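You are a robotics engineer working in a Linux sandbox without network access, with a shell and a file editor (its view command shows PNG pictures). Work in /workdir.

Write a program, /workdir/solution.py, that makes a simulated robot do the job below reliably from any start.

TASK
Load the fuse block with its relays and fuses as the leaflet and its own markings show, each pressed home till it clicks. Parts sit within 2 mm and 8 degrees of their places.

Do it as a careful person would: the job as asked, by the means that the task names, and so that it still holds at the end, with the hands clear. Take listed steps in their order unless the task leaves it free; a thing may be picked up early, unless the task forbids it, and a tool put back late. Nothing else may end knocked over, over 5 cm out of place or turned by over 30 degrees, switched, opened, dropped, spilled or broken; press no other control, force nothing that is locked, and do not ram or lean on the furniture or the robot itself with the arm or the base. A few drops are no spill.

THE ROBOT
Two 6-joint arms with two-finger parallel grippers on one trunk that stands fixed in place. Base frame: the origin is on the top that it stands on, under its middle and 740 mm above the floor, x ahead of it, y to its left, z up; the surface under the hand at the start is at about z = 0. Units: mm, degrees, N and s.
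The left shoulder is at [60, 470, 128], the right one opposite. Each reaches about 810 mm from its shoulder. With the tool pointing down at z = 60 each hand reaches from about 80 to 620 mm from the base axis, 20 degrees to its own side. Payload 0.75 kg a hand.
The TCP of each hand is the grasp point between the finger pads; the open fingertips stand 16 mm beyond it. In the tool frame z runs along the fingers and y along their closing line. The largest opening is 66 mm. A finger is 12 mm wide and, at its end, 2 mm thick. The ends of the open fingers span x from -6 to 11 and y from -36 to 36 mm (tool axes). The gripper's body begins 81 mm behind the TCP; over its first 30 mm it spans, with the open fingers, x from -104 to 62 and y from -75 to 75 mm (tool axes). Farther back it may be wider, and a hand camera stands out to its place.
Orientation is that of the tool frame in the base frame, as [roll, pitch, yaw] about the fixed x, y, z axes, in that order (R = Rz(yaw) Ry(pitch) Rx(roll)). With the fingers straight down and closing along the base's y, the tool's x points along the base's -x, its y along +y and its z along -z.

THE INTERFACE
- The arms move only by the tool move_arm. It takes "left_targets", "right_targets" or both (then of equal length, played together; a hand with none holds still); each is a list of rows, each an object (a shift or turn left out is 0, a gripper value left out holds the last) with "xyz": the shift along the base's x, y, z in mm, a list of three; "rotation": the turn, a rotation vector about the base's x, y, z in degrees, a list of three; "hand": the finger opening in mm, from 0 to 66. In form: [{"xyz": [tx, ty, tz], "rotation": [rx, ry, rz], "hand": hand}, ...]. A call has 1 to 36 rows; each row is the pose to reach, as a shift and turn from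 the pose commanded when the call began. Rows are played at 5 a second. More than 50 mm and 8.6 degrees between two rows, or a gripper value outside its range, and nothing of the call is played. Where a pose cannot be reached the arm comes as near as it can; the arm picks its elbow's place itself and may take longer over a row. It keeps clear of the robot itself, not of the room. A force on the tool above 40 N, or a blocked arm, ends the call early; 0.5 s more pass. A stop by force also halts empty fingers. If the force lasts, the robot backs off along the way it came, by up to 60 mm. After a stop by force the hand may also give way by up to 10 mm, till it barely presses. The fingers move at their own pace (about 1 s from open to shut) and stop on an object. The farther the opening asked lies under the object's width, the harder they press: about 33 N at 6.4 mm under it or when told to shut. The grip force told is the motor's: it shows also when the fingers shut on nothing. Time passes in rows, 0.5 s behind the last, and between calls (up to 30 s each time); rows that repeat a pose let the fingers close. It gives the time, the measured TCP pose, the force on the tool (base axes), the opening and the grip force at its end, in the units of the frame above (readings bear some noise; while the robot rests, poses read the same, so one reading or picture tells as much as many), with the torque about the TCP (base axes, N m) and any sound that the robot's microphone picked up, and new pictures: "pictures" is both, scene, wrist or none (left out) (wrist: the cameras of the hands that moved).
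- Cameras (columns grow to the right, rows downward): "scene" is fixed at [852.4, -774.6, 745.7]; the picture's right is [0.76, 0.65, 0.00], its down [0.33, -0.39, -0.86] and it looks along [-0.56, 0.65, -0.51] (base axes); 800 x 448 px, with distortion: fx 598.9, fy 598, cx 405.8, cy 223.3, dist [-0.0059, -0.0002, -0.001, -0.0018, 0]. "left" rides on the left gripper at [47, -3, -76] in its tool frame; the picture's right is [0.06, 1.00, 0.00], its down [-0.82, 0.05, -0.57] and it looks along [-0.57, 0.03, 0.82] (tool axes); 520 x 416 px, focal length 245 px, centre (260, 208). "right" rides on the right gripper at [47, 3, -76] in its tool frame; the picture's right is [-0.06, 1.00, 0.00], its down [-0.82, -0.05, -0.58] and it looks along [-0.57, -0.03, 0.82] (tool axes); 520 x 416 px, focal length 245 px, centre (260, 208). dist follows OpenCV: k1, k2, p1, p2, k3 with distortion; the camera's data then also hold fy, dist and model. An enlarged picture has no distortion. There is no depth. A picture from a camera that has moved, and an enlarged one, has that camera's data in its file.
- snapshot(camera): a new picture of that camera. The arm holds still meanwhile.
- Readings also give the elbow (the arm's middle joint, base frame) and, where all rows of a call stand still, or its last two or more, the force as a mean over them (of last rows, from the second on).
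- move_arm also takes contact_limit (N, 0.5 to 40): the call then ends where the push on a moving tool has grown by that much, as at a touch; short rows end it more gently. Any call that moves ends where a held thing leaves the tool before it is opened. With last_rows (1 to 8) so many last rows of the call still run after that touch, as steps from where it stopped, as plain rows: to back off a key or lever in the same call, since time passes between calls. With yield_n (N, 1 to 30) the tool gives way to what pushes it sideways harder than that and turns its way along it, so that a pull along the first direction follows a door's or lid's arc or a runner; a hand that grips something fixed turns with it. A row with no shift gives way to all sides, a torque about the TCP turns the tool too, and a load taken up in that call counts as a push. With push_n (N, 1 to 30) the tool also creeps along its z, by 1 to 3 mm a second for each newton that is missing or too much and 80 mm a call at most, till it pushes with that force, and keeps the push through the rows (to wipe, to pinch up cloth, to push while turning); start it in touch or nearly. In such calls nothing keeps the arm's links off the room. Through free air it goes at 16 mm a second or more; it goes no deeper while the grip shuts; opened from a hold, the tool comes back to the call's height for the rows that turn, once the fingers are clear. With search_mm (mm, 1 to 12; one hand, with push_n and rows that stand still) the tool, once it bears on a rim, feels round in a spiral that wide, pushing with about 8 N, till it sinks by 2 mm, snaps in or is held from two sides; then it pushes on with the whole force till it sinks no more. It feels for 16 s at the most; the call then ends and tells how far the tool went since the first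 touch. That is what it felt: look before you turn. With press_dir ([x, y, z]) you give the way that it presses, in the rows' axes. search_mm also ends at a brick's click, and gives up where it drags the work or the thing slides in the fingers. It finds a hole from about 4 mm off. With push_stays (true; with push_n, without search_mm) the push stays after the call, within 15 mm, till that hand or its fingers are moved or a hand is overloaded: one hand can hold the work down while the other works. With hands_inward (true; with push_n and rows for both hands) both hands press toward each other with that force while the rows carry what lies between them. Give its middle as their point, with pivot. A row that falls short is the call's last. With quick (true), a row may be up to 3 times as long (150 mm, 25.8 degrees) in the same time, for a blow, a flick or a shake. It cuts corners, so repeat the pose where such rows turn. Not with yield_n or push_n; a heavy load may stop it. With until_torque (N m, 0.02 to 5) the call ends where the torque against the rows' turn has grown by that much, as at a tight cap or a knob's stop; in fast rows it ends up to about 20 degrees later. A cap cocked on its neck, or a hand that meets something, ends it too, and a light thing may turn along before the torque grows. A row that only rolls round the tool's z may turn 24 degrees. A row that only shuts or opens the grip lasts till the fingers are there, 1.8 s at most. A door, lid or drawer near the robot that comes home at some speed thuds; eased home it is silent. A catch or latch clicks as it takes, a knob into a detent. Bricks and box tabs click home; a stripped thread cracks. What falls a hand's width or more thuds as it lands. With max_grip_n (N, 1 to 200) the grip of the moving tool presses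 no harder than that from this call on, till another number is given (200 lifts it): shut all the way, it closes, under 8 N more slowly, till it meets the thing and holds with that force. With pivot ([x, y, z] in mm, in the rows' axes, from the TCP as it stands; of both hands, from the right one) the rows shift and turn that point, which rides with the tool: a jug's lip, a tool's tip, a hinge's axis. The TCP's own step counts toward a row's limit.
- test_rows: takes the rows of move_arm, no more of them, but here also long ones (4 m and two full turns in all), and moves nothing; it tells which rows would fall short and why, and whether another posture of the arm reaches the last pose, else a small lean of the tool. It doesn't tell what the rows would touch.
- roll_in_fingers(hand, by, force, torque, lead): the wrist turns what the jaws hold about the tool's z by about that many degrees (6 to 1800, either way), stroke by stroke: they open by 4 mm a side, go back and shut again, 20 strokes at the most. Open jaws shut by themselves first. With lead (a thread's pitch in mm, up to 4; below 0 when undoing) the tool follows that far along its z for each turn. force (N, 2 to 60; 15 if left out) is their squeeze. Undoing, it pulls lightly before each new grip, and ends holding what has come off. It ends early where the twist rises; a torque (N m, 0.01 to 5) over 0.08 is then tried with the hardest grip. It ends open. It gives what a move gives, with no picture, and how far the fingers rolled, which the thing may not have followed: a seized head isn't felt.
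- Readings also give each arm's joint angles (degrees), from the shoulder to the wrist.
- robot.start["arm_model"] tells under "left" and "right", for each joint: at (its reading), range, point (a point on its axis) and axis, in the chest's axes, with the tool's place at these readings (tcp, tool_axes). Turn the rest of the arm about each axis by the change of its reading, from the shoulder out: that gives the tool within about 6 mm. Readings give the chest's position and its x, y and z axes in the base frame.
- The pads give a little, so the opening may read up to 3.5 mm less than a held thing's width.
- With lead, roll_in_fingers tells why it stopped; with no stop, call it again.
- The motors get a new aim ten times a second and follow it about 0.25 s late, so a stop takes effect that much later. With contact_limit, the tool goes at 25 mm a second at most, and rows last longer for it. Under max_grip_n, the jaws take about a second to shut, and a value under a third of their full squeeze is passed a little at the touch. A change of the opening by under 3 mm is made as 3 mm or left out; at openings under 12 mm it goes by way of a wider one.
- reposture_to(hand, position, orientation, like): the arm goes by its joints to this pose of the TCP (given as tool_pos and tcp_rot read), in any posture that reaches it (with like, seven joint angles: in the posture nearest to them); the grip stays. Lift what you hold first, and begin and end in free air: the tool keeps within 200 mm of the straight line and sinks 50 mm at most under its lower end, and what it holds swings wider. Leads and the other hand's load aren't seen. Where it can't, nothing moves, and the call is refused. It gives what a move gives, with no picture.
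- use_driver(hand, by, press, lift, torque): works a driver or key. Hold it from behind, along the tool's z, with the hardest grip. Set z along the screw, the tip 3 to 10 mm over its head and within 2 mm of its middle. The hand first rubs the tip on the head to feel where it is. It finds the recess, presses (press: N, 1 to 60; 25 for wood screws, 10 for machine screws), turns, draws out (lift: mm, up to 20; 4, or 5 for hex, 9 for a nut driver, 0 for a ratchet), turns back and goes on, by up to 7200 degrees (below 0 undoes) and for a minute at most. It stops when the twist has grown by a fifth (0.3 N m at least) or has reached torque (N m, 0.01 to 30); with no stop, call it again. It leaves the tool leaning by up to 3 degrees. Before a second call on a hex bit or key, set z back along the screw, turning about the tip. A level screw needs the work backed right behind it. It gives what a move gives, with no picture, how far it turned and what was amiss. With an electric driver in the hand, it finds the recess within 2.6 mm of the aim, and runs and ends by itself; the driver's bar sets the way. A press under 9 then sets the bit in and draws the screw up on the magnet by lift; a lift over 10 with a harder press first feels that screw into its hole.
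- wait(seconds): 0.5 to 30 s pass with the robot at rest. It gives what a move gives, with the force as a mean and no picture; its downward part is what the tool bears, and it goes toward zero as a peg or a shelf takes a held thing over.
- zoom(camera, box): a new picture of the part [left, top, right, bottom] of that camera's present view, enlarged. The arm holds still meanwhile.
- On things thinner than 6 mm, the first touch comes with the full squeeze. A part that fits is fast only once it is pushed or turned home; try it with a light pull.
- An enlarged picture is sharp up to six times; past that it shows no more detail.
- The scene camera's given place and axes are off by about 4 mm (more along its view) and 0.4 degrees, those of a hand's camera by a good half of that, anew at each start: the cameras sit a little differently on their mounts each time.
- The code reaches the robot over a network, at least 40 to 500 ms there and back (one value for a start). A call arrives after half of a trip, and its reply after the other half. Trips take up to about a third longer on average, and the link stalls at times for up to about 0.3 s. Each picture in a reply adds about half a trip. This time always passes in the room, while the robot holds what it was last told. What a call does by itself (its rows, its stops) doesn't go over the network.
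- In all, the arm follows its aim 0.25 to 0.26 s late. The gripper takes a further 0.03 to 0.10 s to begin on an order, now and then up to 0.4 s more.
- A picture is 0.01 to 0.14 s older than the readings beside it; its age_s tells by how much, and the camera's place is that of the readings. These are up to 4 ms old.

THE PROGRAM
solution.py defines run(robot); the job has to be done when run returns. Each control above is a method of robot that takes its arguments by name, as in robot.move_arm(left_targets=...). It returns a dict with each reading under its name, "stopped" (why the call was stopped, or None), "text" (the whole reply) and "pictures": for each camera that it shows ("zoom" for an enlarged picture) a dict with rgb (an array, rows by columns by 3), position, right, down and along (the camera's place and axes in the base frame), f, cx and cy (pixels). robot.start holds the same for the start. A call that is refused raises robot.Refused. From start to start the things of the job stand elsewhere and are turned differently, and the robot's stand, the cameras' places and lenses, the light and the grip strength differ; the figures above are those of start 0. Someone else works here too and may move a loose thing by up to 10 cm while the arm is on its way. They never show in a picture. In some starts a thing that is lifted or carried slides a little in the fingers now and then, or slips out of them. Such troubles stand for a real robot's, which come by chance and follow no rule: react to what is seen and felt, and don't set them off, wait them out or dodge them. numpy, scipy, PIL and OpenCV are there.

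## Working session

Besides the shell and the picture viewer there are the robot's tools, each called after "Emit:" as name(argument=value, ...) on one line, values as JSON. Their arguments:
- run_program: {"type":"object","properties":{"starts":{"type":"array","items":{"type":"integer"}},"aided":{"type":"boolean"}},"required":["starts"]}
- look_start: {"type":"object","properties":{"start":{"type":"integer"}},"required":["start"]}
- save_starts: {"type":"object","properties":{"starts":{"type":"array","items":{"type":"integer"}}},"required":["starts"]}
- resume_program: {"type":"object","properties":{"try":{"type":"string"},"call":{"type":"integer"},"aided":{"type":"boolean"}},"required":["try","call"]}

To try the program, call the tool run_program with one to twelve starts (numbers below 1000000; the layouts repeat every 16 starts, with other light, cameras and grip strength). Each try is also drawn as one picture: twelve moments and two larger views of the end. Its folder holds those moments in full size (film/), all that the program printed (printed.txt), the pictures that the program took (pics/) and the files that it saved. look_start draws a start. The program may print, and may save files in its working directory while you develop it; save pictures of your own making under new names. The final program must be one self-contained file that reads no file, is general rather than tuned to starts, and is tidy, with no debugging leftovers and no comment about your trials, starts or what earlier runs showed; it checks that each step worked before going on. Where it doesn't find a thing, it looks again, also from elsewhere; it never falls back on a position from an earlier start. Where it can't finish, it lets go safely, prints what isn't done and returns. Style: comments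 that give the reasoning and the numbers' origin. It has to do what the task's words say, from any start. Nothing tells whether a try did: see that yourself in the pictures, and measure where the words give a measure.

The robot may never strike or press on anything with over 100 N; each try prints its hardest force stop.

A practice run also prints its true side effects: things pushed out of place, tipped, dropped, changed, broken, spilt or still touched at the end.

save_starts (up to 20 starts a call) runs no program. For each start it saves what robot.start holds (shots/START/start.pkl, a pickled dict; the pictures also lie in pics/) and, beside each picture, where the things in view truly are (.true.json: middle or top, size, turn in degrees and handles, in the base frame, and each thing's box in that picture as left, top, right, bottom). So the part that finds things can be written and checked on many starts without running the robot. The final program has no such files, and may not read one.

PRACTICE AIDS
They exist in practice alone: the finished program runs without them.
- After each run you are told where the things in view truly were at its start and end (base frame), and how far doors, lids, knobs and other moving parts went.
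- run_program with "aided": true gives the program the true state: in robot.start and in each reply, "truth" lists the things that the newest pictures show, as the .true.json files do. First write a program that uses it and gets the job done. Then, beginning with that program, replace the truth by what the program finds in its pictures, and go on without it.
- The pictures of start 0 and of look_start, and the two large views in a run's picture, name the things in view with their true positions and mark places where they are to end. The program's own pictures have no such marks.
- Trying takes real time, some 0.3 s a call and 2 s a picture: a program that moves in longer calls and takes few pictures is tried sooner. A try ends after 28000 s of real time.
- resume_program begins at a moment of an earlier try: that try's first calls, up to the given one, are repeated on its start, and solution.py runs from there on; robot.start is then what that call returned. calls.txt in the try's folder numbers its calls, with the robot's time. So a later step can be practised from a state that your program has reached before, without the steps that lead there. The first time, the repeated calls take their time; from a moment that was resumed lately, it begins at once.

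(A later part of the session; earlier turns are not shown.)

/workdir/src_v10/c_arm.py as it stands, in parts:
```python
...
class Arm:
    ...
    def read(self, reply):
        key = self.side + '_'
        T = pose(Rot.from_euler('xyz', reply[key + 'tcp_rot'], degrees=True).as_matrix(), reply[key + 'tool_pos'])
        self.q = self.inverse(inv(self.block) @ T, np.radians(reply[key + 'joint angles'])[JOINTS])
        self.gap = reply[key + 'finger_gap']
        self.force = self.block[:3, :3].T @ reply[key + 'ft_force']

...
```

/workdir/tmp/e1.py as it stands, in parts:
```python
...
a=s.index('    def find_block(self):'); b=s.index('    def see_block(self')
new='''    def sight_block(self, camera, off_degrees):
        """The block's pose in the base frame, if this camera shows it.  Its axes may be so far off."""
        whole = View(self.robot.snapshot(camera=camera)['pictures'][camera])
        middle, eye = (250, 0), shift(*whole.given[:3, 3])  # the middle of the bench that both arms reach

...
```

Emit:
run_program(starts=[88,89,90,91,92,93,94,95,96,97,98,99])

```text
start 88: the program ran to its end; ended at 1239 s after 771 calls; force stops 0; side effects: none; picture: runs/047_start88/film.png
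truly, at the start (base frame, mm): black cube relay middle [175.0, 245.0, 22.0], turned -84.0 degrees; grey cube relay middle [225.0, 250.0, 22.0], turned -84.0 degrees; blue cube relay middle [180.0, 191.0, 22.0], turned -84.0 degrees; brown cube relay middle [230.0, 196.0, 22.0], turned -84.0 degrees; white micro relay middle [130.0, 186.0, 22.0], turned -84.0 degrees; green micro relay middle [75.0, 235.0, 22.0], turned -84.0 degrees; black micro relay middle [125.0, 240.0, 22.0], turned -84.0 degrees; red maxi fuse middle [239.0, -251.0, 20.0], turned -84.0 degrees; orange maxi fuse middle [279.0, -247.0, 20.0], turned -84.0 degrees; yellow maxi fuse middle [244.0, -305.0, 20.0], turned -84.0 degrees; blue maxi fuse middle [284.0, -301.0, 20.0], turned -84.0 degrees; pink cartridge fuse middle [159.0, -259.0, 24.0], turned -84.0 degrees; green cartridge fuse middle [199.0, -255.0, 24.0], turned -84.0 degrees; blue cartridge fuse middle [119.0, -263.0, 24.0], turned -84.0 degrees; red cartridge fuse middle [204.0, -309.0, 24.0], turned -84.0 degrees; yellow cartridge fuse middle [125.0, -317.0, 24.0], turned -84.0 degrees
truly, at the end (base frame, mm): black cube relay middle [222.0, 65.0, 55.0], turned -84.0 degrees; grey cube relay middle [228.0, 3.0, 55.0], turned -84.0 degrees; blue cube relay middle [234.0, -59.0, 55.0], turned -84.0 degrees; brown cube relay middle [240.0, -120.0, 55.0], turned -84.0 degrees; white micro relay middle [171.0, 63.0, 55.0], turned -84.0 degrees; green micro relay middle [175.0, 15.0, 55.0], turned -84.0 degrees; black micro relay middle [180.0, -33.0, 55.0], turned -84.0 degrees; red maxi fuse middle [185.0, -82.0, 53.0], turned -84.0 degrees; orange maxi fuse middle [190.0, -130.0, 53.0], turned -84.0 degrees; yellow maxi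 fuse middle [142.0, -135.0, 53.0], turned -84.0 degrees; blue maxi fuse middle [137.0, -87.0, 53.0], turned -84.0 degrees; pink cartridge fuse middle [134.0, -53.0, 48.0], turned -84.0 degrees; green cartridge fuse middle [124.0, 42.0, 48.0], turned -84.0 degrees; blue cartridge fuse middle [127.0, 18.0, 48.0], turned -84.0 degrees; red cartridge fuse middle [129.0, -5.0, 48.0], turned -84.0 degrees; yellow cartridge fuse middle [131.0, -30.0, 48.0], turned -84.0 degrees
red maxi fuse 50: it slipped out of the fingers

start 89: the program ran to its end; ended at 1015 s after 690 calls; force stops 0; side effects: none; picture: runs/047_start89/film.png
truly, at the start (base frame, mm): black cube relay middle [131.0, -277.0, 22.0], turned 90.0 degrees; grey cube relay middle [81.0, -277.0, 22.0], turned 90.0 degrees; blue cube relay middle [131.0, -223.0, 22.0], turned 90.0 degrees; brown cube relay middle [81.0, -223.0, 22.0], turned 90.0 degrees; white micro relay middle [181.0, -224.0, 22.0], turned 90.0 degrees; green micro relay middle [231.0, -278.0, 22.0], turned 90.0 degrees; black micro relay middle [181.0, -278.0, 22.0], turned 90.0 degrees; yellow maxi fuse middle [120.0, 277.0, 20.0], turned 90.0 degrees; pink cartridge fuse middle [199.0, 222.0, 24.0], turned 90.0 degrees; green cartridge fuse middle [159.0, 223.0, 24.0], turned 90.0 degrees; blue cartridge fuse middle [239.0, 222.0, 24.0], turned 90.0 degrees; red cartridge fuse middle [160.0, 277.0, 24.0], turned 90.0 degrees; yellow cartridge fuse middle [240.0, 276.0, 24.0], turned 90.0 degrees; pink cartridge fuse middle [200.0, 276.0, 24.0], turned 90.0 degrees
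truly, at the end (base frame, mm): black cube relay middle [103.0, -93.0, 55.0], turned 90.0 degrees; grey cube relay middle [103.0, -32.0, 55.0], turned 90.0 degrees; blue cube relay middle [104.0, 31.0, 55.0], turned 90.0 degrees; brown cube relay middle [105.0, 93.0, 55.0], turned 89.0 degrees; white micro relay middle [154.0, -96.0, 55.0], turned 90.0 degrees; black micro relay middle [155.0, 0.0, 56.0], turned 90.0 degrees; red maxi fuse middle [155.0, 49.0, 53.0], turned 90.0 degrees; orange maxi fuse middle [156.0, 97.0, 53.0], turned 90.0 degrees; yellow maxi fuse middle [204.0, 97.0, 53.0], turned 90.0 degrees; blue maxi fuse middle [203.0, 49.0, 53.0], turned 90.0 degrees; pink cartridge fuse middle [203.0, 15.0, 48.0], turned 89.0 degrees; green cartridge fuse middle [202.0, -81.0, 48.0], turned 90.0 degrees; blue cartridge fuse middle [202.0, -57.0, 48.0], turned 90.0 degrees; red cartridge fuse middle [203.0, -33.0, 48.0], turned 90.0 degrees; yellow cartridge fuse middle [203.0, -8.0, 48.0], turned 90.0 degrees; pink cartridge fuse middle [202.0, -105.0, 48.0], turned 89.0 degrees
brown cube relay START: it slipped out of the fingers

start 90: the program ran to its end; ended at 804 s after 605 calls; force stops 0; side effects: none; picture: runs/047_start90/film.png
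truly, at the start (base frame, mm): black cube relay middle [174.0, 207.0, 22.0], turned -84.0 degrees; grey cube relay middle [224.0, 213.0, 22.0], turned -84.0 degrees; blue cube relay middle [180.0, 154.0, 22.0], turned -84.0 degrees; brown cube relay middle [230.0, 159.0, 22.0], turned -84.0 degrees; white micro relay middle [130.0, 148.0, 22.0], turned -84.0 degrees; green micro relay middle [75.0, 197.0, 22.0], turned -84.0 degrees; black micro relay middle [125.0, 202.0, 22.0], turned -84.0 degrees; red maxi fuse middle [242.0, -288.0, 20.0], turned -84.0 degrees; orange maxi fuse middle [281.0, -284.0, 20.0], turned -84.0 degrees; yellow maxi fuse middle [247.0, -342.0, 20.0], turned -84.0 degrees; blue maxi fuse middle [287.0, -338.0, 20.0], turned -84.0 degrees; pink cartridge fuse middle [162.0, -297.0, 24.0], turned -84.0 degrees; green cartridge fuse middle [202.0, -293.0, 24.0], turned -84.0 degrees; blue cartridge fuse middle [122.0, -301.0, 24.0], turned -84.0 degrees; red cartridge fuse middle [207.0, -346.0, 24.0], turned -84.0 degrees; yellow cartridge fuse middle [128.0, -355.0, 24.0], turned -84.0 degrees
truly, at the end (base frame, mm): black cube relay middle [222.0, 27.0, 56.0], turned -84.0 degrees; grey cube relay middle [229.0, -34.0, 55.0], turned -84.0 degrees; blue cube relay middle [235.0, -96.0, 55.0], turned -84.0 degrees; brown cube relay middle [242.0, -157.0, 55.0], turned -84.0 degrees; white micro relay middle [171.0, 25.0, 55.0], turned -84.0 degrees; green micro relay middle [176.0, -23.0, 56.0], turned -84.0 degrees; black micro relay middle [181.0, -71.0, 55.0], turned -84.0 degrees; red maxi fuse middle [187.0, -120.0, 53.0], turned -84.0 degrees; orange maxi fuse middle [192.0, -168.0, 53.0], turned -84.0 degrees; yellow maxi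 fuse middle [144.0, -173.0, 54.0], turned -84.0 degrees; blue maxi fuse middle [139.0, -125.0, 53.0], turned -84.0 degrees; pink cartridge fuse middle [135.0, -91.0, 48.0], turned -84.0 degrees; green cartridge fuse middle [125.0, 4.0, 48.0], turned -84.0 degrees; blue cartridge fuse middle [128.0, -20.0, 48.0], turned -84.0 degrees; red cartridge fuse middle [130.0, -44.0, 48.0], turned -84.0 degrees; yellow cartridge fuse middle [133.0, -68.0, 48.0], turned -85.0 degrees

start 91: the program ran to its end; ended at 746 s after 587 calls; force stops 0; side effects: none; picture: runs/047_start91/film.png
truly, at the start (base frame, mm): black cube relay middle [200.0, 247.0, 22.0], turned -84.0 degrees; grey cube relay middle [249.0, 252.0, 22.0], turned -84.0 degrees; blue cube relay middle [205.0, 193.0, 22.0], turned -84.0 degrees; brown cube relay middle [255.0, 198.0, 22.0], turned -84.0 degrees; white micro relay middle [155.0, 188.0, 22.0], turned -84.0 degrees; green micro relay middle [100.0, 237.0, 22.0], turned -84.0 degrees; black micro relay middle [150.0, 242.0, 22.0], turned -84.0 degrees; red maxi fuse middle [264.0, -249.0, 20.0], turned -84.0 degrees; orange maxi fuse middle [303.0, -245.0, 20.0], turned -84.0 degrees; yellow maxi fuse middle [269.0, -303.0, 20.0], turned -84.0 degrees; blue maxi fuse middle [309.0, -299.0, 20.0], turned -84.0 degrees; pink cartridge fuse middle [184.0, -257.0, 24.0], turned -84.0 degrees; green cartridge fuse middle [224.0, -253.0, 24.0], turned -84.0 degrees; blue cartridge fuse middle [144.0, -261.0, 24.0], turned -84.0 degrees; red cartridge fuse middle [229.0, -307.0, 24.0], turned -84.0 degrees; yellow cartridge fuse middle [149.0, -315.0, 24.0], turned -84.0 degrees
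truly, at the end (base frame, mm): black cube relay middle [247.0, 67.0, 55.0], turned -84.0 degrees; grey cube relay middle [253.0, 5.0, 55.0], turned -85.0 degrees; blue cube relay middle [259.0, -57.0, 55.0], turned -84.0 degrees; brown cube relay middle [265.0, -118.0, 55.0], turned -85.0 degrees; white micro relay middle [196.0, 64.0, 55.0], turned -84.0 degrees; green micro relay middle [200.0, 17.0, 55.0], turned -84.0 degrees; black micro relay middle [205.0, -31.0, 55.0], turned -84.0 degrees; red maxi fuse middle [210.0, -81.0, 53.0], turned -84.0 degrees; orange maxi fuse middle [214.0, -129.0, 53.0], turned -84.0 degrees; yellow maxi fuse middle [167.0, -133.0, 53.0], turned -84.0 degrees; blue maxi fuse middle [162.0, -85.0, 53.0], turned -84.0 degrees; pink cartridge fuse middle [159.0, -52.0, 48.0], turned -84.0 degrees; green cartridge fuse middle [149.0, 44.0, 48.0], turned -84.0 degrees; blue cartridge fuse middle [152.0, 20.0, 48.0], turned -84.0 degrees; red cartridge fuse middle [154.0, -4.0, 48.0], turned -84.0 degrees; yellow cartridge fuse middle [156.0, -28.0, 48.0], turned -84.0 degrees

start 92: the program ran to its end; ended at 967 s after 616 calls; force stops 0; side effects: none; picture: runs/047_start92/film.png
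truly, at the start (base frame, mm): black cube relay middle [196.0, 228.0, 22.0], turned -88.0 degrees; grey cube relay middle [246.0, 230.0, 22.0], turned -88.0 degrees; blue cube relay middle [198.0, 174.0, 22.0], turned -88.0 degrees; brown cube relay middle [248.0, 176.0, 22.0], turned -88.0 degrees; white micro relay middle [148.0, 172.0, 22.0], turned -88.0 degrees; green micro relay middle [96.0, 224.0, 22.0], turned -88.0 degrees; black micro relay middle [146.0, 226.0, 22.0], turned -88.0 degrees; red maxi fuse middle [231.0, -271.0, 20.0], turned -88.0 degrees; orange maxi fuse middle [271.0, -269.0, 20.0], turned -88.0 degrees; yellow maxi fuse middle [234.0, -325.0, 20.0], turned -88.0 degrees; blue maxi fuse middle [274.0, -323.0, 20.0], turned -88.0 degrees; pink cartridge fuse middle [152.0, -274.0, 24.0], turned -88.0 degrees; green cartridge fuse middle [191.0, -273.0, 24.0], turned -88.0 degrees; blue cartridge fuse middle [112.0, -276.0, 24.0], turned -88.0 degrees; red cartridge fuse middle [194.0, -327.0, 24.0], turned -88.0 degrees; yellow cartridge fuse middle [114.0, -330.0, 24.0], turned -88.0 degrees
truly, at the end (base frame, mm): black cube relay middle [233.0, 45.0, 55.0], turned -88.0 degrees; grey cube relay middle [235.0, -17.0, 55.0], turned -88.0 degrees; blue cube relay middle [238.0, -79.0, 55.0], turned -87.0 degrees; brown cube relay middle [240.0, -140.0, 55.0], turned -88.0 degrees; white micro relay middle [181.0, 46.0, 55.0], turned -87.0 degrees; green micro relay middle [184.0, -2.0, 55.0], turned -88.0 degrees; black micro relay middle [185.0, -50.0, 55.0], turned -88.0 degrees; red maxi fuse middle [187.0, -99.0, 53.0], turned -88.0 degrees; orange maxi fuse middle [189.0, -147.0, 53.0], turned -88.0 degrees; yellow maxi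 fuse middle [141.0, -150.0, 53.0], turned -88.0 degrees; blue maxi fuse middle [139.0, -101.0, 53.0], turned -88.0 degrees; pink cartridge fuse middle [138.0, -68.0, 48.0], turned -88.0 degrees; green cartridge fuse middle [134.0, 28.0, 48.0], turned -87.0 degrees; blue cartridge fuse middle [135.0, 4.0, 48.0], turned -88.0 degrees; red cartridge fuse middle [136.0, -20.0, 48.0], turned -87.0 degrees; yellow cartridge fuse middle [137.0, -44.0, 48.0], turned -88.0 degrees

start 93: the program ran to its end; ended at 921 s after 705 calls; force stops 0; side effects: none; picture: runs/047_start93/film.png
truly, at the start (base frame, mm): black cube relay middle [340.0, 159.0, 22.0], turned -88.0 degrees; grey cube relay middle [390.0, 161.0, 22.0], turned -88.0 degrees; blue cube relay middle [342.0, 105.0, 22.0], turned -88.0 degrees; brown cube relay middle [392.0, 107.0, 22.0], turned -88.0 degrees; white micro relay middle [292.0, 103.0, 22.0], turned -88.0 degrees; green micro relay middle [240.0, 156.0, 22.0], turned -88.0 degrees; black micro relay middle [290.0, 157.0, 22.0], turned -88.0 degrees; red maxi fuse middle [373.0, -340.0, 20.0], turned -88.0 degrees; orange maxi fuse middle [413.0, -338.0, 20.0], turned -88.0 degrees; yellow maxi fuse middle [375.0, -394.0, 20.0], turned -88.0 degrees; pink cartridge fuse middle [293.0, -343.0, 24.0], turned -88.0 degrees; green cartridge fuse middle [333.0, -341.0, 24.0], turned -88.0 degrees; blue cartridge fuse middle [253.0, -344.0, 24.0], turned -88.0 degrees; red cartridge fuse middle [335.0, -395.0, 24.0], turned -88.0 degrees; yellow cartridge fuse middle [255.0, -398.0, 24.0], turned -88.0 degrees; pink cartridge fuse middle [295.0, -397.0, 24.0], turned -88.0 degrees
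truly, at the end (base frame, mm): black cube relay middle [375.0, -23.0, 55.0], turned -88.0 degrees; grey cube relay middle [378.0, -85.0, 55.0], turned -88.0 degrees; blue cube relay middle [380.0, -147.0, 55.0], turned -88.0 degrees; brown cube relay middle [382.0, -209.0, 55.0], turned -88.0 degrees; white micro relay middle [324.0, -22.0, 55.0], turned -88.0 degrees; green micro relay middle [326.0, -71.0, 55.0], turned -88.0 degrees; black micro relay middle [328.0, -118.0, 55.0], turned -88.0 degrees; red maxi fuse middle [330.0, -168.0, 53.0], turned -88.0 degrees; orange maxi fuse middle [331.0, -217.0, 53.0], turned -88.0 degrees; yellow maxi fuse middle [283.0, -218.0, 53.0], turned -88.0 degrees; blue maxi fuse middle [282.0, -170.0, 53.0], turned -88.0 degrees; pink cartridge fuse middle [276.0, -16.0, 48.0], turned -88.0 degrees; green cartridge fuse middle [277.0, -40.0, 48.0], turned -88.0 degrees; blue cartridge fuse middle [278.0, -64.0, 48.0], turned -88.0 degrees; red cartridge fuse middle [279.0, -88.0, 48.0], turned -87.0 degrees; yellow cartridge fuse middle [279.0, -112.0, 48.0], turned -88.0 degrees

start 94: the program ran to its end; ended at 1748 s after 1109 calls; force stops 0; side effects: none; picture: runs/047_start94/film.png
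truly, at the start (base frame, mm): black cube relay middle [225.0, 202.0, 22.0], turned -96.0 degrees; grey cube relay middle [274.0, 197.0, 22.0], turned -96.0 degrees; blue cube relay middle [219.0, 149.0, 22.0], turned -96.0 degrees; brown cube relay middle [269.0, 143.0, 22.0], turned -96.0 degrees; white micro relay middle [169.0, 154.0, 22.0], turned -96.0 degrees; green micro relay middle [125.0, 212.0, 22.0], turned -96.0 degrees; black micro relay middle [175.0, 207.0, 22.0], turned -96.0 degrees; red maxi fuse middle [188.0, -297.0, 20.0], turned -96.0 degrees; orange maxi fuse middle [228.0, -301.0, 20.0], turned -96.0 degrees; yellow maxi fuse middle [183.0, -350.0, 20.0], turned -96.0 degrees; blue maxi fuse middle [222.0, -355.0, 20.0], turned -96.0 degrees; pink cartridge fuse middle [109.0, -288.0, 24.0], turned -96.0 degrees; green cartridge fuse middle [148.0, -293.0, 24.0], turned -96.0 degrees; blue cartridge fuse middle [69.0, -284.0, 24.0], turned -96.0 degrees; red cartridge fuse middle [143.0, -346.0, 24.0], turned -96.0 degrees; yellow cartridge fuse middle [63.0, -338.0, 24.0], turned -96.0 degrees
truly, at the end (base frame, mm): black cube relay middle [235.0, 16.0, 55.0], turned -96.0 degrees; grey cube relay middle [228.0, -46.0, 55.0], turned -96.0 degrees; blue cube relay middle [222.0, -107.0, 55.0], turned -96.0 degrees; brown cube relay middle [215.0, -169.0, 56.0], turned -96.0 degrees; white micro relay middle [184.0, 24.0, 55.0], turned -96.0 degrees; green micro relay middle [179.0, -23.0, 55.0], turned -96.0 degrees; black micro relay middle [174.0, -71.0, 55.0], turned -96.0 degrees; red maxi fuse middle [169.0, -121.0, 53.0], turned -96.0 degrees; orange maxi fuse middle [164.0, -168.0, 53.0], turned -96.0 degrees; yellow maxi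 fuse middle [116.0, -164.0, 53.0], turned -96.0 degrees; blue maxi fuse middle [121.0, -116.0, 53.0], turned -96.0 degrees; pink cartridge fuse middle [125.0, -82.0, 48.0], turned -96.0 degrees; green cartridge fuse middle [95.0, -247.0, 6.0], turned 101.0 degrees; blue cartridge fuse middle [132.0, -11.0, 48.0], turned -97.0 degrees; red cartridge fuse middle [130.0, -34.0, 48.0], turned -96.0 degrees; yellow cartridge fuse middle [127.0, -58.0, 48.0], turned -96.0 degrees
green cartridge fuse 40: it slipped out of the fingers
green cartridge fuse 40: something is in the way of the fingers
green cartridge fuse 40: something is in the way of the fingers
green cartridge fuse 40: something is in the way of the fingers
green cartridge fuse 40: something is in the way of the fingers
green cartridge fuse 40: the fingers could not be brought round it
green cartridge fuse 40: something is in the way of the fingers
green cartridge fuse 40: something is in the way of the fingers
green cartridge fuse 40: something is in the way of the fingers
green cartridge fuse 40: something is in the way of the fingers
Not done: the green cartridge fuse 40 is not home in its socket.

start 95: the program ran to its end; ended at 775 s after 618 calls; force stops 0; side effects: none; picture: runs/047_start95/film.png
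truly, at the start (base frame, mm): black cube relay middle [139.0, -254.0, 22.0], turned 93.0 degrees; grey cube relay middle [89.0, -257.0, 22.0], turned 93.0 degrees; blue cube relay middle [136.0, -200.0, 22.0], turned 93.0 degrees; brown cube relay middle [86.0, -203.0, 22.0], turned 93.0 degrees; white micro relay middle [186.0, -197.0, 22.0], turned 93.0 degrees; green micro relay middle [239.0, -248.0, 22.0], turned 93.0 degrees; black micro relay middle [189.0, -251.0, 22.0], turned 93.0 degrees; red maxi fuse middle [94.0, 244.0, 20.0], turned 93.0 degrees; orange maxi fuse middle [54.0, 242.0, 20.0], turned 93.0 degrees; yellow maxi fuse middle [91.0, 298.0, 20.0], turned 93.0 degrees; blue maxi fuse middle [51.0, 296.0, 20.0], turned 93.0 degrees; pink cartridge fuse middle [174.0, 249.0, 24.0], turned 93.0 degrees; green cartridge fuse middle [134.0, 247.0, 24.0], turned 93.0 degrees; blue cartridge fuse middle [214.0, 251.0, 24.0], turned 93.0 degrees; red cartridge fuse middle [131.0, 300.0, 24.0], turned 93.0 degrees; yellow cartridge fuse middle [211.0, 305.0, 24.0], turned 93.0 degrees
truly, at the end (base frame, mm): black cube relay middle [99.0, -72.0, 55.0], turned 94.0 degrees; grey cube relay middle [95.0, -10.0, 55.0], turned 93.0 degrees; blue cube relay middle [92.0, 52.0, 55.0], turned 93.0 degrees; brown cube relay middle [88.0, 114.0, 55.0], turned 93.0 degrees; white micro relay middle [150.0, -72.0, 55.0], turned 93.0 degrees; green micro relay middle [147.0, -24.0, 55.0], turned 93.0 degrees; black micro relay middle [145.0, 24.0, 55.0], turned 93.0 degrees; red maxi fuse middle [142.0, 74.0, 53.0], turned 93.0 degrees; orange maxi fuse middle [139.0, 121.0, 53.0], turned 93.0 degrees; yellow maxi fuse middle [187.0, 125.0, 53.0], turned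 93.0 degrees; blue maxi fuse middle [190.0, 76.0, 53.0], turned 93.0 degrees; pink cartridge fuse middle [199.0, -77.0, 48.0], turned 93.0 degrees; green cartridge fuse middle [197.0, -53.0, 48.0], turned 93.0 degrees; blue cartridge fuse middle [196.0, -29.0, 48.0], turned 94.0 degrees; red cartridge fuse middle [194.0, -5.0, 48.0], turned 94.0 degrees; yellow cartridge fuse middle [193.0, 19.0, 48.0], turned 93.0 degrees

start 96: the program ran to its end; ended at 845 s after 613 calls; force stops 0; side effects: none; picture: runs/047_start96/film.png
truly, at the start (base frame, mm): black cube relay middle [127.0, -294.0, 22.0], turned 89.0 degrees; grey cube relay middle [77.0, -292.0, 22.0], turned 89.0 degrees; blue cube relay middle [128.0, -240.0, 22.0], turned 89.0 degrees; brown cube relay middle [78.0, -238.0, 22.0], turned 89.0 degrees; white micro relay middle [178.0, -241.0, 22.0], turned 89.0 degrees; green micro relay middle [227.0, -296.0, 22.0], turned 89.0 degrees; black micro relay middle [177.0, -295.0, 22.0], turned 89.0 degrees; red maxi fuse middle [124.0, 207.0, 20.0], turned 89.0 degrees; orange maxi fuse middle [84.0, 208.0, 20.0], turned 89.0 degrees; yellow maxi fuse middle [125.0, 261.0, 20.0], turned 89.0 degrees; blue maxi fuse middle [85.0, 262.0, 20.0], turned 89.0 degrees; pink cartridge fuse middle [204.0, 205.0, 24.0], turned 89.0 degrees; green cartridge fuse middle [164.0, 206.0, 24.0], turned 89.0 degrees; blue cartridge fuse middle [244.0, 204.0, 24.0], turned 89.0 degrees; red cartridge fuse middle [165.0, 260.0, 24.0], turned 89.0 degrees; yellow cartridge fuse middle [245.0, 258.0, 24.0], turned 89.0 degrees
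truly, at the end (base frame, mm): black cube relay middle [102.0, -109.0, 55.0], turned 89.0 degrees; grey cube relay middle [104.0, -47.0, 55.0], turned 89.0 degrees; blue cube relay middle [105.0, 15.0, 55.0], turned 89.0 degrees; brown cube relay middle [107.0, 77.0, 55.0], turned 89.0 degrees; white micro relay middle [153.0, -113.0, 55.0], turned 89.0 degrees; green micro relay middle [154.0, -65.0, 55.0], turned 89.0 degrees; black micro relay middle [156.0, -17.0, 55.0], turned 89.0 degrees; red maxi fuse middle [157.0, 33.0, 53.0], turned 89.0 degrees; orange maxi fuse middle [158.0, 81.0, 53.0], turned 89.0 degrees; yellow maxi fuse middle [206.0, 79.0, 53.0], turned 89.0 degrees; blue maxi fuse middle [205.0, 31.0, 53.0], turned 89.0 degrees; pink cartridge fuse middle [204.0, -2.0, 48.0], turned 89.0 degrees; green cartridge fuse middle [202.0, -98.0, 48.0], turned 89.0 degrees; blue cartridge fuse middle [202.0, -74.0, 48.0], turned 88.0 degrees; red cartridge fuse middle [203.0, -50.0, 48.0], turned 88.0 degrees; yellow cartridge fuse middle [203.0, -26.0, 48.0], turned 88.0 degrees

start 97: the program ran to its end; ended at 41 s after 26 calls; force stops 0; side effects: none; picture: runs/047_start97/film.png
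truly, at the start (base frame, mm): grey cube relay middle [68.0, -257.0, 22.0], turned 87.0 degrees; blue cube relay middle [120.0, -206.0, 22.0], turned 87.0 degrees; brown cube relay middle [70.0, -203.0, 22.0], turned 87.0 degrees; white micro relay middle [170.0, -208.0, 22.0], turned 87.0 degrees; green micro relay middle [217.0, -265.0, 22.0], turned 87.0 degrees; black micro relay middle [167.0, -262.0, 22.0], turned 87.0 degrees; red maxi fuse middle [130.0, 241.0, 20.0], turned 87.0 degrees; orange maxi fuse middle [90.0, 243.0, 20.0], turned 87.0 degrees; yellow maxi fuse middle [133.0, 294.0, 20.0], turned 87.0 degrees; blue maxi fuse middle [93.0, 297.0, 20.0], turned 87.0 degrees; pink cartridge fuse middle [210.0, 236.0, 24.0], turned 87.0 degrees; green cartridge fuse middle [170.0, 238.0, 24.0], turned 87.0 degrees; blue cartridge fuse middle [249.0, 234.0, 24.0], turned 87.0 degrees; red cartridge fuse middle [173.0, 292.0, 24.0], turned 87.0 degrees; yellow cartridge fuse middle [252.0, 288.0, 24.0], turned 87.0 degrees; pink cartridge fuse middle [212.0, 290.0, 24.0], turned 87.0 degrees
truly, at the end (base frame, mm): black cube relay middle [117.0, -260.0, 22.0], turned 87.0 degrees; grey cube relay middle [68.0, -257.0, 22.0], turned 87.0 degrees; blue cube relay middle [120.0, -206.0, 22.0], turned 87.0 degrees; brown cube relay middle [70.0, -203.0, 22.0], turned 87.0 degrees; white micro relay middle [170.0, -208.0, 22.0], turned 87.0 degrees; green micro relay middle [217.0, -265.0, 22.0], turned 87.0 degrees; black micro relay middle [167.0, -262.0, 22.0], turned 87.0 degrees; yellow maxi fuse middle [133.0, 294.0, 20.0], turned 87.0 degrees; blue maxi fuse middle [93.0, 297.0, 20.0], turned 87.0 degrees; pink cartridge fuse middle [210.0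, 236.0, 24.0], turned 87.0 degrees; blue cartridge fuse middle [249.0, 234.0, 24.0], turned 87.0 degrees; red cartridge fuse middle [173.0, 292.0, 24.0], turned 87.0 degrees; yellow cartridge fuse middle [252.0, 288.0, 24.0], turned 87.0 degrees; pink cartridge fuse middle [212.0, 290.0, 24.0], turned 87.0 degrees
the left camera could not read the block
Not done: the black cube relay FAN is not home in its socket.
Not done: the grey cube relay PUMP is not home in its socket.
Not done: the blue cube relay MAIN is not home in its socket.
Not done: the brown cube relay START is not home in its socket.
Not done: the white micro relay HORN is not home in its socket.
Not done: the green micro relay FOG is not home in its socket.
Not done: the black micro relay WIPE is not home in its socket.
Not done: the red maxi fuse 50 is not home in its socket.
Not done: the orange maxi fuse 40 is not home in its socket.
Not done: the blue maxi fuse 60 is not home in its socket.
Not done: the yellow maxi fuse 20 is not home in its socket.
Not done: the pink cartridge fuse 30 is not home in its socket.
Not done: the green cartridge fuse 40 is not home in its socket.
Not done: the blue cartridge fuse 20 is not home in its socket.
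Not done: the red cartridge fuse 50 is not home in its socket.
Not done: the yellow cartridge fuse 60 is not home in its socket.
Not done: the pink cartridge fuse 30 is not home in its socket.

start 98: the program ran to its end; ended at 855 s after 648 calls; force stops 0; side effects: none; picture: runs/047_start98/film.png
truly, at the start (base frame, mm): black cube relay middle [202.0, 227.0, 22.0], turned -89.0 degrees; grey cube relay middle [252.0, 228.0, 22.0], turned -89.0 degrees; blue cube relay middle [203.0, 173.0, 22.0], turned -89.0 degrees; brown cube relay middle [253.0, 174.0, 22.0], turned -89.0 degrees; white micro relay middle [153.0, 172.0, 22.0], turned -89.0 degrees; green micro relay middle [102.0, 226.0, 22.0], turned -89.0 degrees; black micro relay middle [152.0, 226.0, 22.0], turned -89.0 degrees; red maxi fuse middle [224.0, -273.0, 20.0], turned -89.0 degrees; orange maxi fuse middle [264.0, -272.0, 20.0], turned -89.0 degrees; yellow maxi fuse middle [225.0, -327.0, 20.0], turned -89.0 degrees; blue maxi fuse middle [265.0, -326.0, 20.0], turned -89.0 degrees; pink cartridge fuse middle [144.0, -274.0, 24.0], turned -89.0 degrees; green cartridge fuse middle [184.0, -273.0, 24.0], turned -89.0 degrees; blue cartridge fuse middle [104.0, -274.0, 24.0], turned -89.0 degrees; red cartridge fuse middle [185.0, -327.0, 24.0], turned -89.0 degrees; yellow cartridge fuse middle [105.0, -328.0, 24.0], turned -89.0 degrees
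truly, at the end (base frame, mm): black cube relay middle [234.0, 43.0, 55.0], turned -89.0 degrees; grey cube relay middle [235.0, -19.0, 55.0], turned -89.0 degrees; blue cube relay middle [235.0, -80.0, 55.0], turned -89.0 degrees; brown cube relay middle [236.0, -142.0, 56.0], turned -89.0 degrees; white micro relay middle [183.0, 46.0, 55.0], turned -89.0 degrees; green micro relay middle [183.0, -2.0, 55.0], turned -89.0 degrees; black micro relay middle [184.0, -50.0, 55.0], turned -89.0 degrees; red maxi fuse middle [185.0, -100.0, 53.0], turned -89.0 degrees; orange maxi fuse middle [185.0, -148.0, 53.0], turned -89.0 degrees; yellow maxi fuse middle [137.0, -148.0, 53.0], turned -89.0 degrees; blue maxi fuse middle [137.0, -101.0, 53.0], turned -89.0 degrees; pink cartridge fuse middle [134.0, 53.0, 48.0], turned -89.0 degrees; green cartridge fuse middle [135.0, 29.0, 48.0], turned -89.0 degrees; blue cartridge fuse middle [135.0, 5.0, 48.0], turned -89.0 degrees; red cartridge fuse middle [135.0, -19.0, 48.0], turned -90.0 degrees; yellow cartridge fuse middle [136.0, -43.0, 48.0], turned -90.0 degrees

start 99: the program ran to its end; ended at 1251 s after 751 calls; force stops 0; side effects: none; picture: runs/047_start99/film.png
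truly, at the start (base frame, mm): black cube relay middle [113.0, -300.0, 22.0], turned 85.0 degrees; grey cube relay middle [63.0, -296.0, 22.0], turned 85.0 degrees; blue cube relay middle [117.0, -247.0, 22.0], turned 85.0 degrees; brown cube relay middle [67.0, -242.0, 22.0], turned 85.0 degrees; green micro relay middle [212.0, -309.0, 22.0], turned 85.0 degrees; red maxi fuse middle [139.0, 199.0, 20.0], turned 85.0 degrees; orange maxi fuse middle [99.0, 202.0, 20.0], turned 85.0 degrees; yellow maxi fuse middle [143.0, 253.0, 20.0], turned 85.0 degrees; blue maxi fuse middle [103.0, 256.0, 20.0], turned 85.0 degrees; pink cartridge fuse middle [218.0, 193.0, 24.0], turned 85.0 degrees; green cartridge fuse middle [179.0, 196.0, 24.0], turned 85.0 degrees; blue cartridge fuse middle [258.0, 189.0, 24.0], turned 85.0 degrees; red cartridge fuse middle [183.0, 250.0, 24.0], turned 85.0 degrees; yellow cartridge fuse middle [263.0, 243.0, 24.0], turned 85.0 degrees; pink cartridge fuse middle [223.0, 246.0, 24.0], turned 85.0 degrees
truly, at the end (base frame, mm): black cube relay middle [99.0, -115.0, 55.0], turned 86.0 degrees; grey cube relay middle [104.0, -53.0, 55.0], turned 85.0 degrees; blue cube relay middle [109.0, 9.0, 55.0], turned 85.0 degrees; brown cube relay middle [114.0, 71.0, 55.0], turned 85.0 degrees; white micro relay middle [149.0, -122.0, 55.0], turned 86.0 degrees; green micro relay middle [153.0, -74.0, 55.0], turned 85.0 degrees; black micro relay middle [157.0, -26.0, 55.0], turned 85.0 degrees; red maxi fuse middle [161.0, 24.0, 53.0], turned 85.0 degrees; orange maxi fuse middle [165.0, 72.0, 54.0], turned 85.0 degrees; yellow maxi fuse middle [213.0, 68.0, 53.0], turned 85.0 degrees; blue maxi fuse middle [209.0, 20.0, 53.0], turned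 85.0 degrees; pink cartridge fuse middle [206.0, -14.0, 48.0], turned 85.0 degrees; green cartridge fuse middle [199.0, -110.0, 48.0], turned 85.0 degrees; blue cartridge fuse middle [201.0, -86.0, 48.0], turned 84.0 degrees; red cartridge fuse middle [202.0, -62.0, 48.0], turned 85.0 degrees; yellow cartridge fuse middle [204.0, -38.0, 48.0], turned 85.0 degrees
grey cube relay PUMP: it slipped out of the fingers
```

```bash
cd /workdir; cat runs/047_start97/log.txt | cut -c1-220; ls runs/047_start97/pics; python - <<'E'
import cv2,glob,numpy as np
fs=sorted(glob.glob('/workdir/runs/047_start97/pics/*.png'))
ims=[]
for f in fs:
    im=cv2.resize(cv2.imread(f),(480,384)); cv2.putText(im,f.split('/')[-1],(5,22),0,.7,(0,255,0),2); ims.append(im)
while len(ims)%4: ims.append(0*ims[0])
cv2.imwrite('/workdir/tmp/a.png',np.vstack([np.hstack(ims[i:i+4]) for i in range(0,len(ims),4)]))
E
```

```text
   9 confirm scene 45
  14   no deck 6
  16   no deck 9
  18   no deck 8
  20   no deck 7
  22   no deck 2
  24   deck 14 [ 12.77 -10.76   6.7 ] [ 3.02 -0.6  -3.75] 10
000_left.json
000_left.png
000_right.json
000_right.png
000_scene.json
000_scene.png
008_scene.json
008_scene.png
009_zoom.json
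009_zoom.png
010_zoom.json
010_zoom.png
016_left.json
016_left.png
018_left.json
018_left.png
021_left.json
021_left.png
023_left.json
023_left.png
026_left.json
026_left.png
028_left.json
028_left.png
```

View /workdir/tmp/a.png

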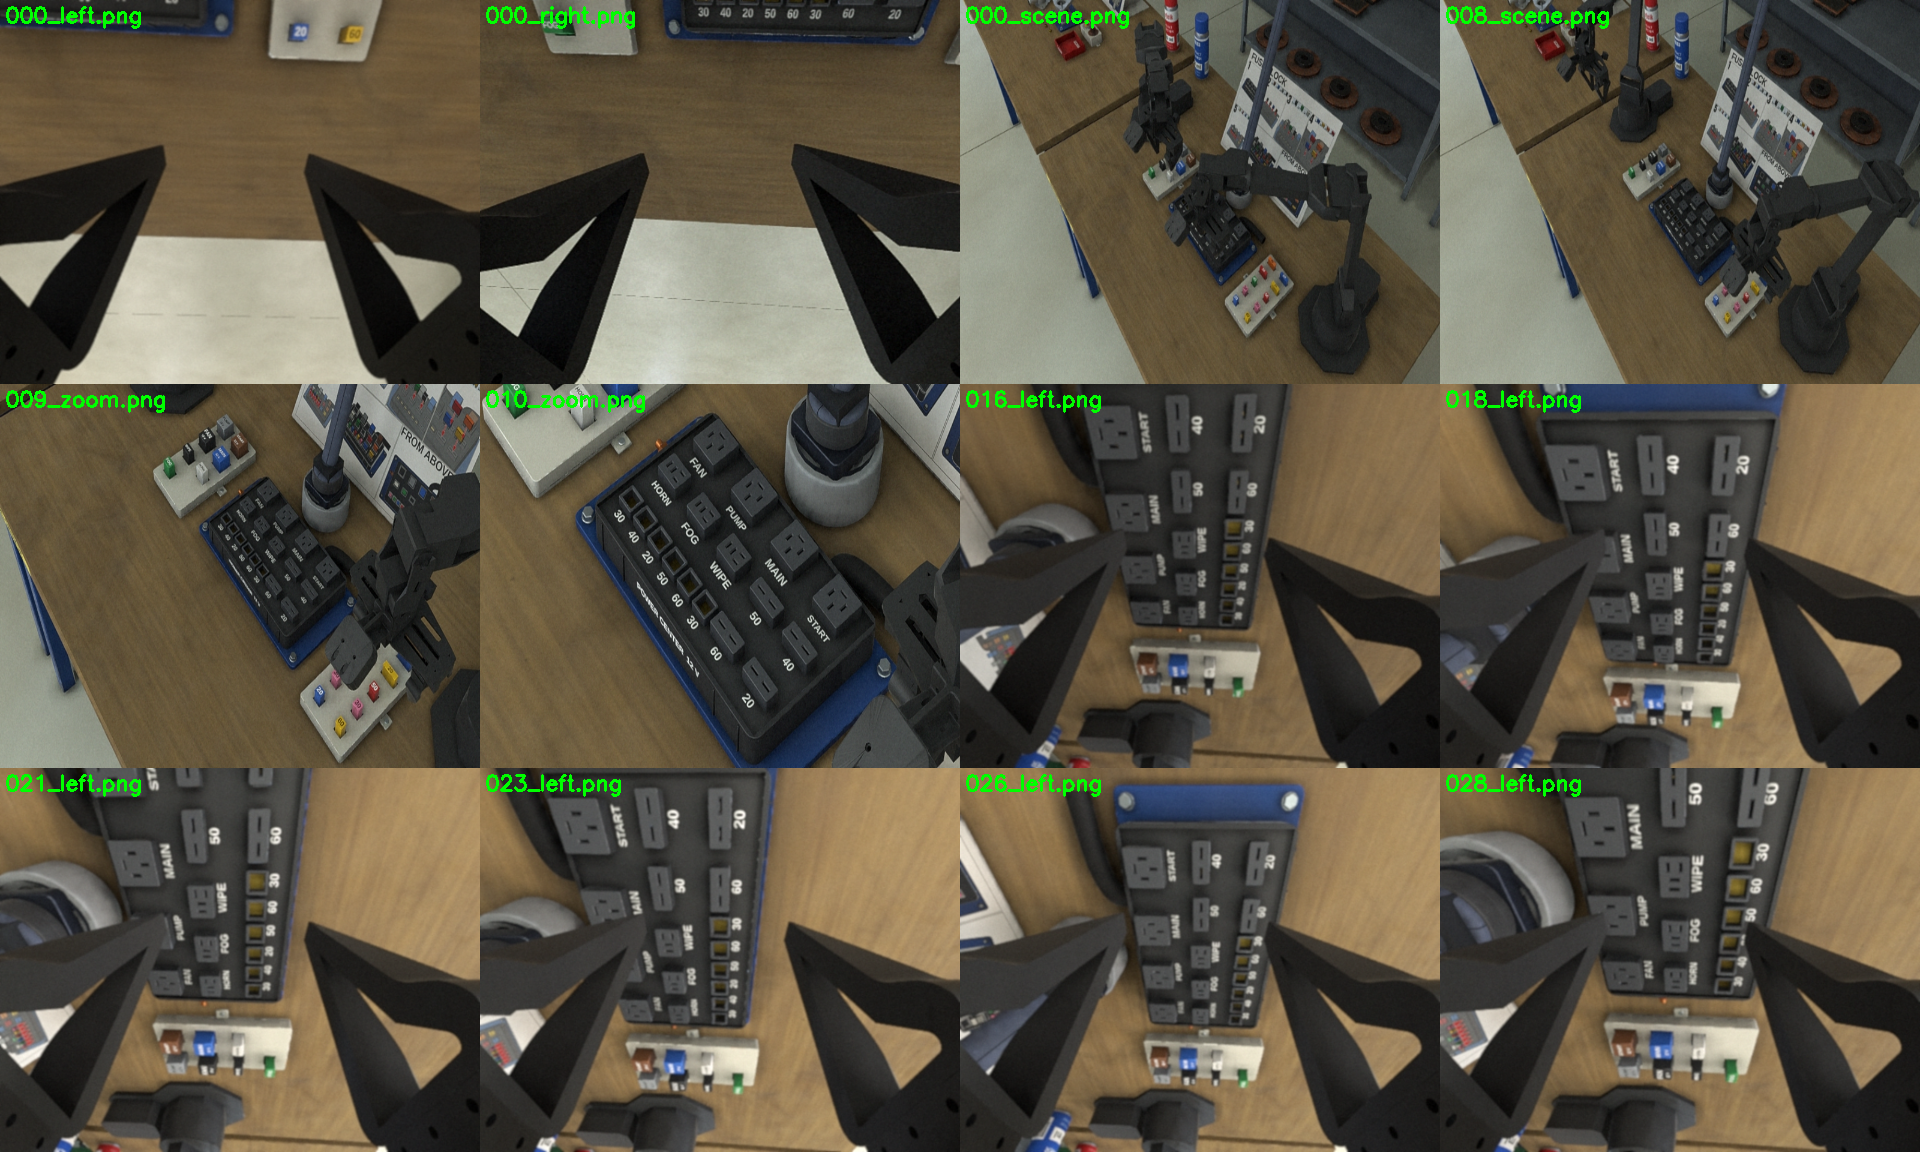

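```bash
cd /workdir && for d in runs/03[6-9]* runs/047*; do [ -f $d/log.txt ] && echo -n "$(basename $d | sed 's/.*start//'): $(grep -E 'deck [0-9]+' $d/log.txt | head -4 | sed -E 's/.*deck ([0-9]+).*/\1/' | tr '\n' ' ') nodeck=$(grep -c 'no deck' $d/log.txt) | "; done; echo; cat runs/047_start97/pics/016_left.json | head -c 600; cat > tmp/bl.py <<'E'
import pickle,sys,json,glob,numpy as np,cv2,time
exec(''.join(open(f'src/{n}.py').read() for n in ('a_model','b_vision')))
np.set_printoptions(precision=2,suppress=True,linewidth=200)
def load(f):
    j=json.load(open(f[:-4]+'.json')); j=j.get('camera',j) if isinstance(j.get('camera'),dict) else j
    return j
print(load('runs/047_start97/pics/016_left.png'))
E
python tmp/bl.py
```

```text
21: 37 38 28 28  nodeck=0 | 65: 41 39 40 39  nodeck=145 | 65: 41 38 40 39  nodeck=0 | 83: 32 33 21 24  nodeck=8 | 88: 16 19 37 41  nodeck=8 | 89: 35 34 37 37  nodeck=1 | 90: 39 38 23 26  nodeck=0 | 91: 20 23 32 32  nodeck=0 | 92: 41 40 38 39  nodeck=0 | 93: 35 38 26 30  nodeck=0 | 94: 36 37 32 38  nodeck=24 | 95: 29 30 40 39  nodeck=0 | 96: 38 39 31 31  nodeck=0 | 97: 6 9 8 7  nodeck=5 | 98: 41 41 16 20  nodeck=0 | 99: 33 33 30 32  nodeck=1 | 
{"position": [177.1, 103.0, 238.2], "right": [1.0, 0.0104, -0.0044], "down": [0.011, -0.8175, 0.5758], "along": [0.0023, -0.5758, -0.8176], "f": 245.0, "cx": 260.0, "cy": 208.0, "age_s": 0.047}{'position': [177.1, 103.0, 238.2], 'right': [1.0, 0.0104, -0.0044], 'down': [0.011, -0.8175, 0.5758], 'along': [0.0023, -0.5758, -0.8176], 'f': 245.0, 'cx': 260.0, 'cy': 208.0, 'age_s': 0.047}
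```

```bash
cd /workdir && n=$(grep -n "TROUBLE it slipped" runs/047_start94/log.txt | head -1 | cut -d: -f1); tail -n +$((n-8)) runs/047_start94/log.txt | grep -vE "deck|read at|stock" | cut -c1-200 | head -40;  grep -E "== green cart|TROUBLE|FOUND" runs/047_start94/log.txt | cut -c1-160
```

```text
 504 == green cartridge fuse 40 right lean 0.0 goal [-80.  -49.   61.3   0.    0.    0. ]
 508   part 0.93 [223.36  -3.49  36.48] [ 0.01  0.08 -0.11]
 508   grip miss [-0.67  3.79 35.28]
 510   part 0.92 [223.33  -3.15  36.53] [-0.21  0.03 -0.04]
 510   grip miss [-0.92 -0.38 23.81]
 512   part 0.92 [223.2   -3.05  36.44] [-0.16  0.1  -0.08]
 512   grip miss [ 1.05 -0.21 -0.41]
 516   ! stopped in row 10 (right hand): the held thing left the tool [reset] [] [-0.07 -0.31  0.9 ] 0.0
 517 TROUBLE it slipped out of the fingers
 519 SEARCH green cartridge fuse 40 [ 62.75 -32.65 125.75]
 521   outline 0.09 [ 83.35 -59.26  47.5 ] [163.14  76.07   0.  ]
 557   spot 0.53 [185.6  -64.08  10.  ]
 559   outline 0.77 [185.6  -61.03   6.  ] [89.44 11.77 11.77]
 568   FOUND [ 0. -0.] [179.57 -44.48   6.  ] [  16.37 -118.89 -118.89]
 570 == blue cartridge fuse 20 right lean 0.0 goal [-56.  -49.   61.3   0.    0.    0. ]
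 573   part 0.96 [223.62 -82.26  36.56] [ 0.15 -0.21 -0.18]
 573   grip miss [ 0.39  0.12 35.33]
 575   part 0.96 [223.75 -82.22  36.27] [-0.06 -0.1  -0.06]
 575   grip miss [ 0.   -1.15 24.75]
 577   part 0.95 [223.41 -82.18  36.43] [ 0.18 -0.09 -0.14]
 577   grip miss [-1.03 -0.3   0.42]
 583   held 0.94 [-0.41 -0.19  0.45] [0.08 0.82 0.18] 
 583   hover [ 0.59 -0.63 51.33] [0.05 0.59 0.19]
 586   held 0.94 [ 0.14 -0.02  0.25] [ 0.04 -0.46  0.08] 
 586   hover [ 0.57  0.36 13.93] [ 0.07 -1.01 -0.23]
 589   held 0.94 [-0.04 -0.01 -0.04] [-0.07 -0.14 -0.09] 
 589   hover [ 0.19 -0.82  3.81] [-0.35 -0.17  0.02]
 590   ! stopped in row 1 (right hand): it sank and bears again, or is held from two sides [reset] ['the right tool went since the first touch: [-0.2, -0.6, -6.2]', 'heard: snap'] [ 0.95 -0.4  -2.5 ] 
 595   part 0.95 [-55.38 -49.04  61.36] [ 0.14  1.78 -0.68]
 595   result blue cartridge fuse 20 clicked True proud 0.06
 596   test right hand would fall short: row 4 (row 4: the arm would meet the robot's body; short by 5.0 mm and 0.0 degrees; no clear posture reaches the last pose from here; it does with the tool tur
 597   test right hand would fall short: row 4 (row 4: the arm would meet the robot's body; short by 3.0 mm and 0.0 degrees; no clear posture reaches the last pose from here; it does with the tool tur
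 598   test right hand would fall short: row 3, 4 (row 3: the arm would meet the robot's body; short by 4.0 mm and 0.0 degrees; no clear posture reaches the last pose from here; it does with the tool 
 600 == red cartridge fuse 50 right lean 4.0 goal [-32.  -49.   61.3   0.    0.    0. ]
 604   part 0.95 [277.31  -3.19  36.94] [-0.27 -0.04 -0.05]
 604   grip miss [-1.41  2.83 35.88]
 606   part 0.94 [277.16  -2.95  36.69] [-0.5  -0.16 -0.08]
 606   grip miss [-0.72 -1.15 24.6 ]
 608   part 0.94 [277.21  -2.85  36.87] [-0.47 -0.08 -0.1 ]
 608   grip miss [-0.35 -0.42 -0.27]
 504 == green cartridge fuse 40 right lean 0.0 goal [-80.  -49.   61.3   0.    0.    0. ]
 517 TROUBLE it slipped out of the fingers
 568   FOUND [ 0. -0.] [179.57 -44.48   6.  ] [  16.37 -118.89 -118.89]
 691 == green cartridge fuse 40 right lean 0.0 goal [469.55 170.45   6.     1.48   0.61   0.61]
 700 TROUBLE something is in the way of the fingers
 728   FOUND [ 0. -0.] [178.93 -43.9    6.  ] [  16.31 -118.92 -118.92]
 730 == green cartridge fuse 40 right lean 28.0 goal [409.55 170.45   6.     1.48   0.61   0.61]
 737 TROUBLE something is in the way of the fingers
 764   FOUND [ 0. -0.] [179.13 -43.81   6.  ] [  16.32 -118.92 -118.92]
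 766 == green cartridge fuse 40 right lean 8.0 goal [409.55 170.45   6.     1.48   0.61   0.61]
 774 TROUBLE something is in the way of the fingers
 799   FOUND [ 0. -0.] [179.2  -43.77   6.  ] [  16.26 -118.95 -118.95]
 801 == green cartridge fuse 40 right lean 28.0 goal [409.55 170.45   6.     1.48   0.61   0.61]
 808 TROUBLE something is in the way of the fingers
 835   FOUND [ 0. -0.] [178.85 -43.9    6.  ] [  16.3  -118.93 -118.93]
 919   FOUND [ 0. -0.] [178.88 -43.91   6.  ] [  16.2  -118.99 -118.99]
 921 == green cartridge fuse 40 right lean 24.0 goal [409.55 170.45   6.     1.48   0.61   0.61]
 934 TROUBLE the fingers could not be brought round it
 961   FOUND [ 0. -0.] [177.87 -44.32   6.  ] [  17.23 -118.39 -118.39]
 963 == green cartridge fuse 40 right lean 10.0 goal [409.55 170.45   6.     1.48   0.61   0.61]
 973 TROUBLE something is in the way of the fingers
 998   FOUND [ 0. -0.] [176.32 -44.64   6.  ] [  17.99 -117.94 -117.94]
1000 == green cartridge fuse 40 right lean 8.0 goal [409.55 170.45   6.     1.48   0.61   0.61]
1010 TROUBLE something is in the way of the fingers
1035   FOUND [ 0. -0.] [175.98 -44.84   6.  ] [  18.   -117.93 -117.93]
1037 == green cartridge fuse 40 right lean 8.0 goal [409.55 170.45   6.     1.48   0.61   0.61]
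1047 TROUBLE something is in the way of the fingers
1072   FOUND [ 0. -0.] [175.85 -44.85   6.  ] [  17.88 -118.   -118.  ]
1074 == green cartridge fuse 40 right lean 8.0 goal [409.55 170.45   6.     1.48   0.61   0.61]
1082 TROUBLE something is in the way of the fingers
1107   FOUND [ 0. -0.] [175.99 -44.84   6.  ] [  17.96 -117.96 -117.96]
```

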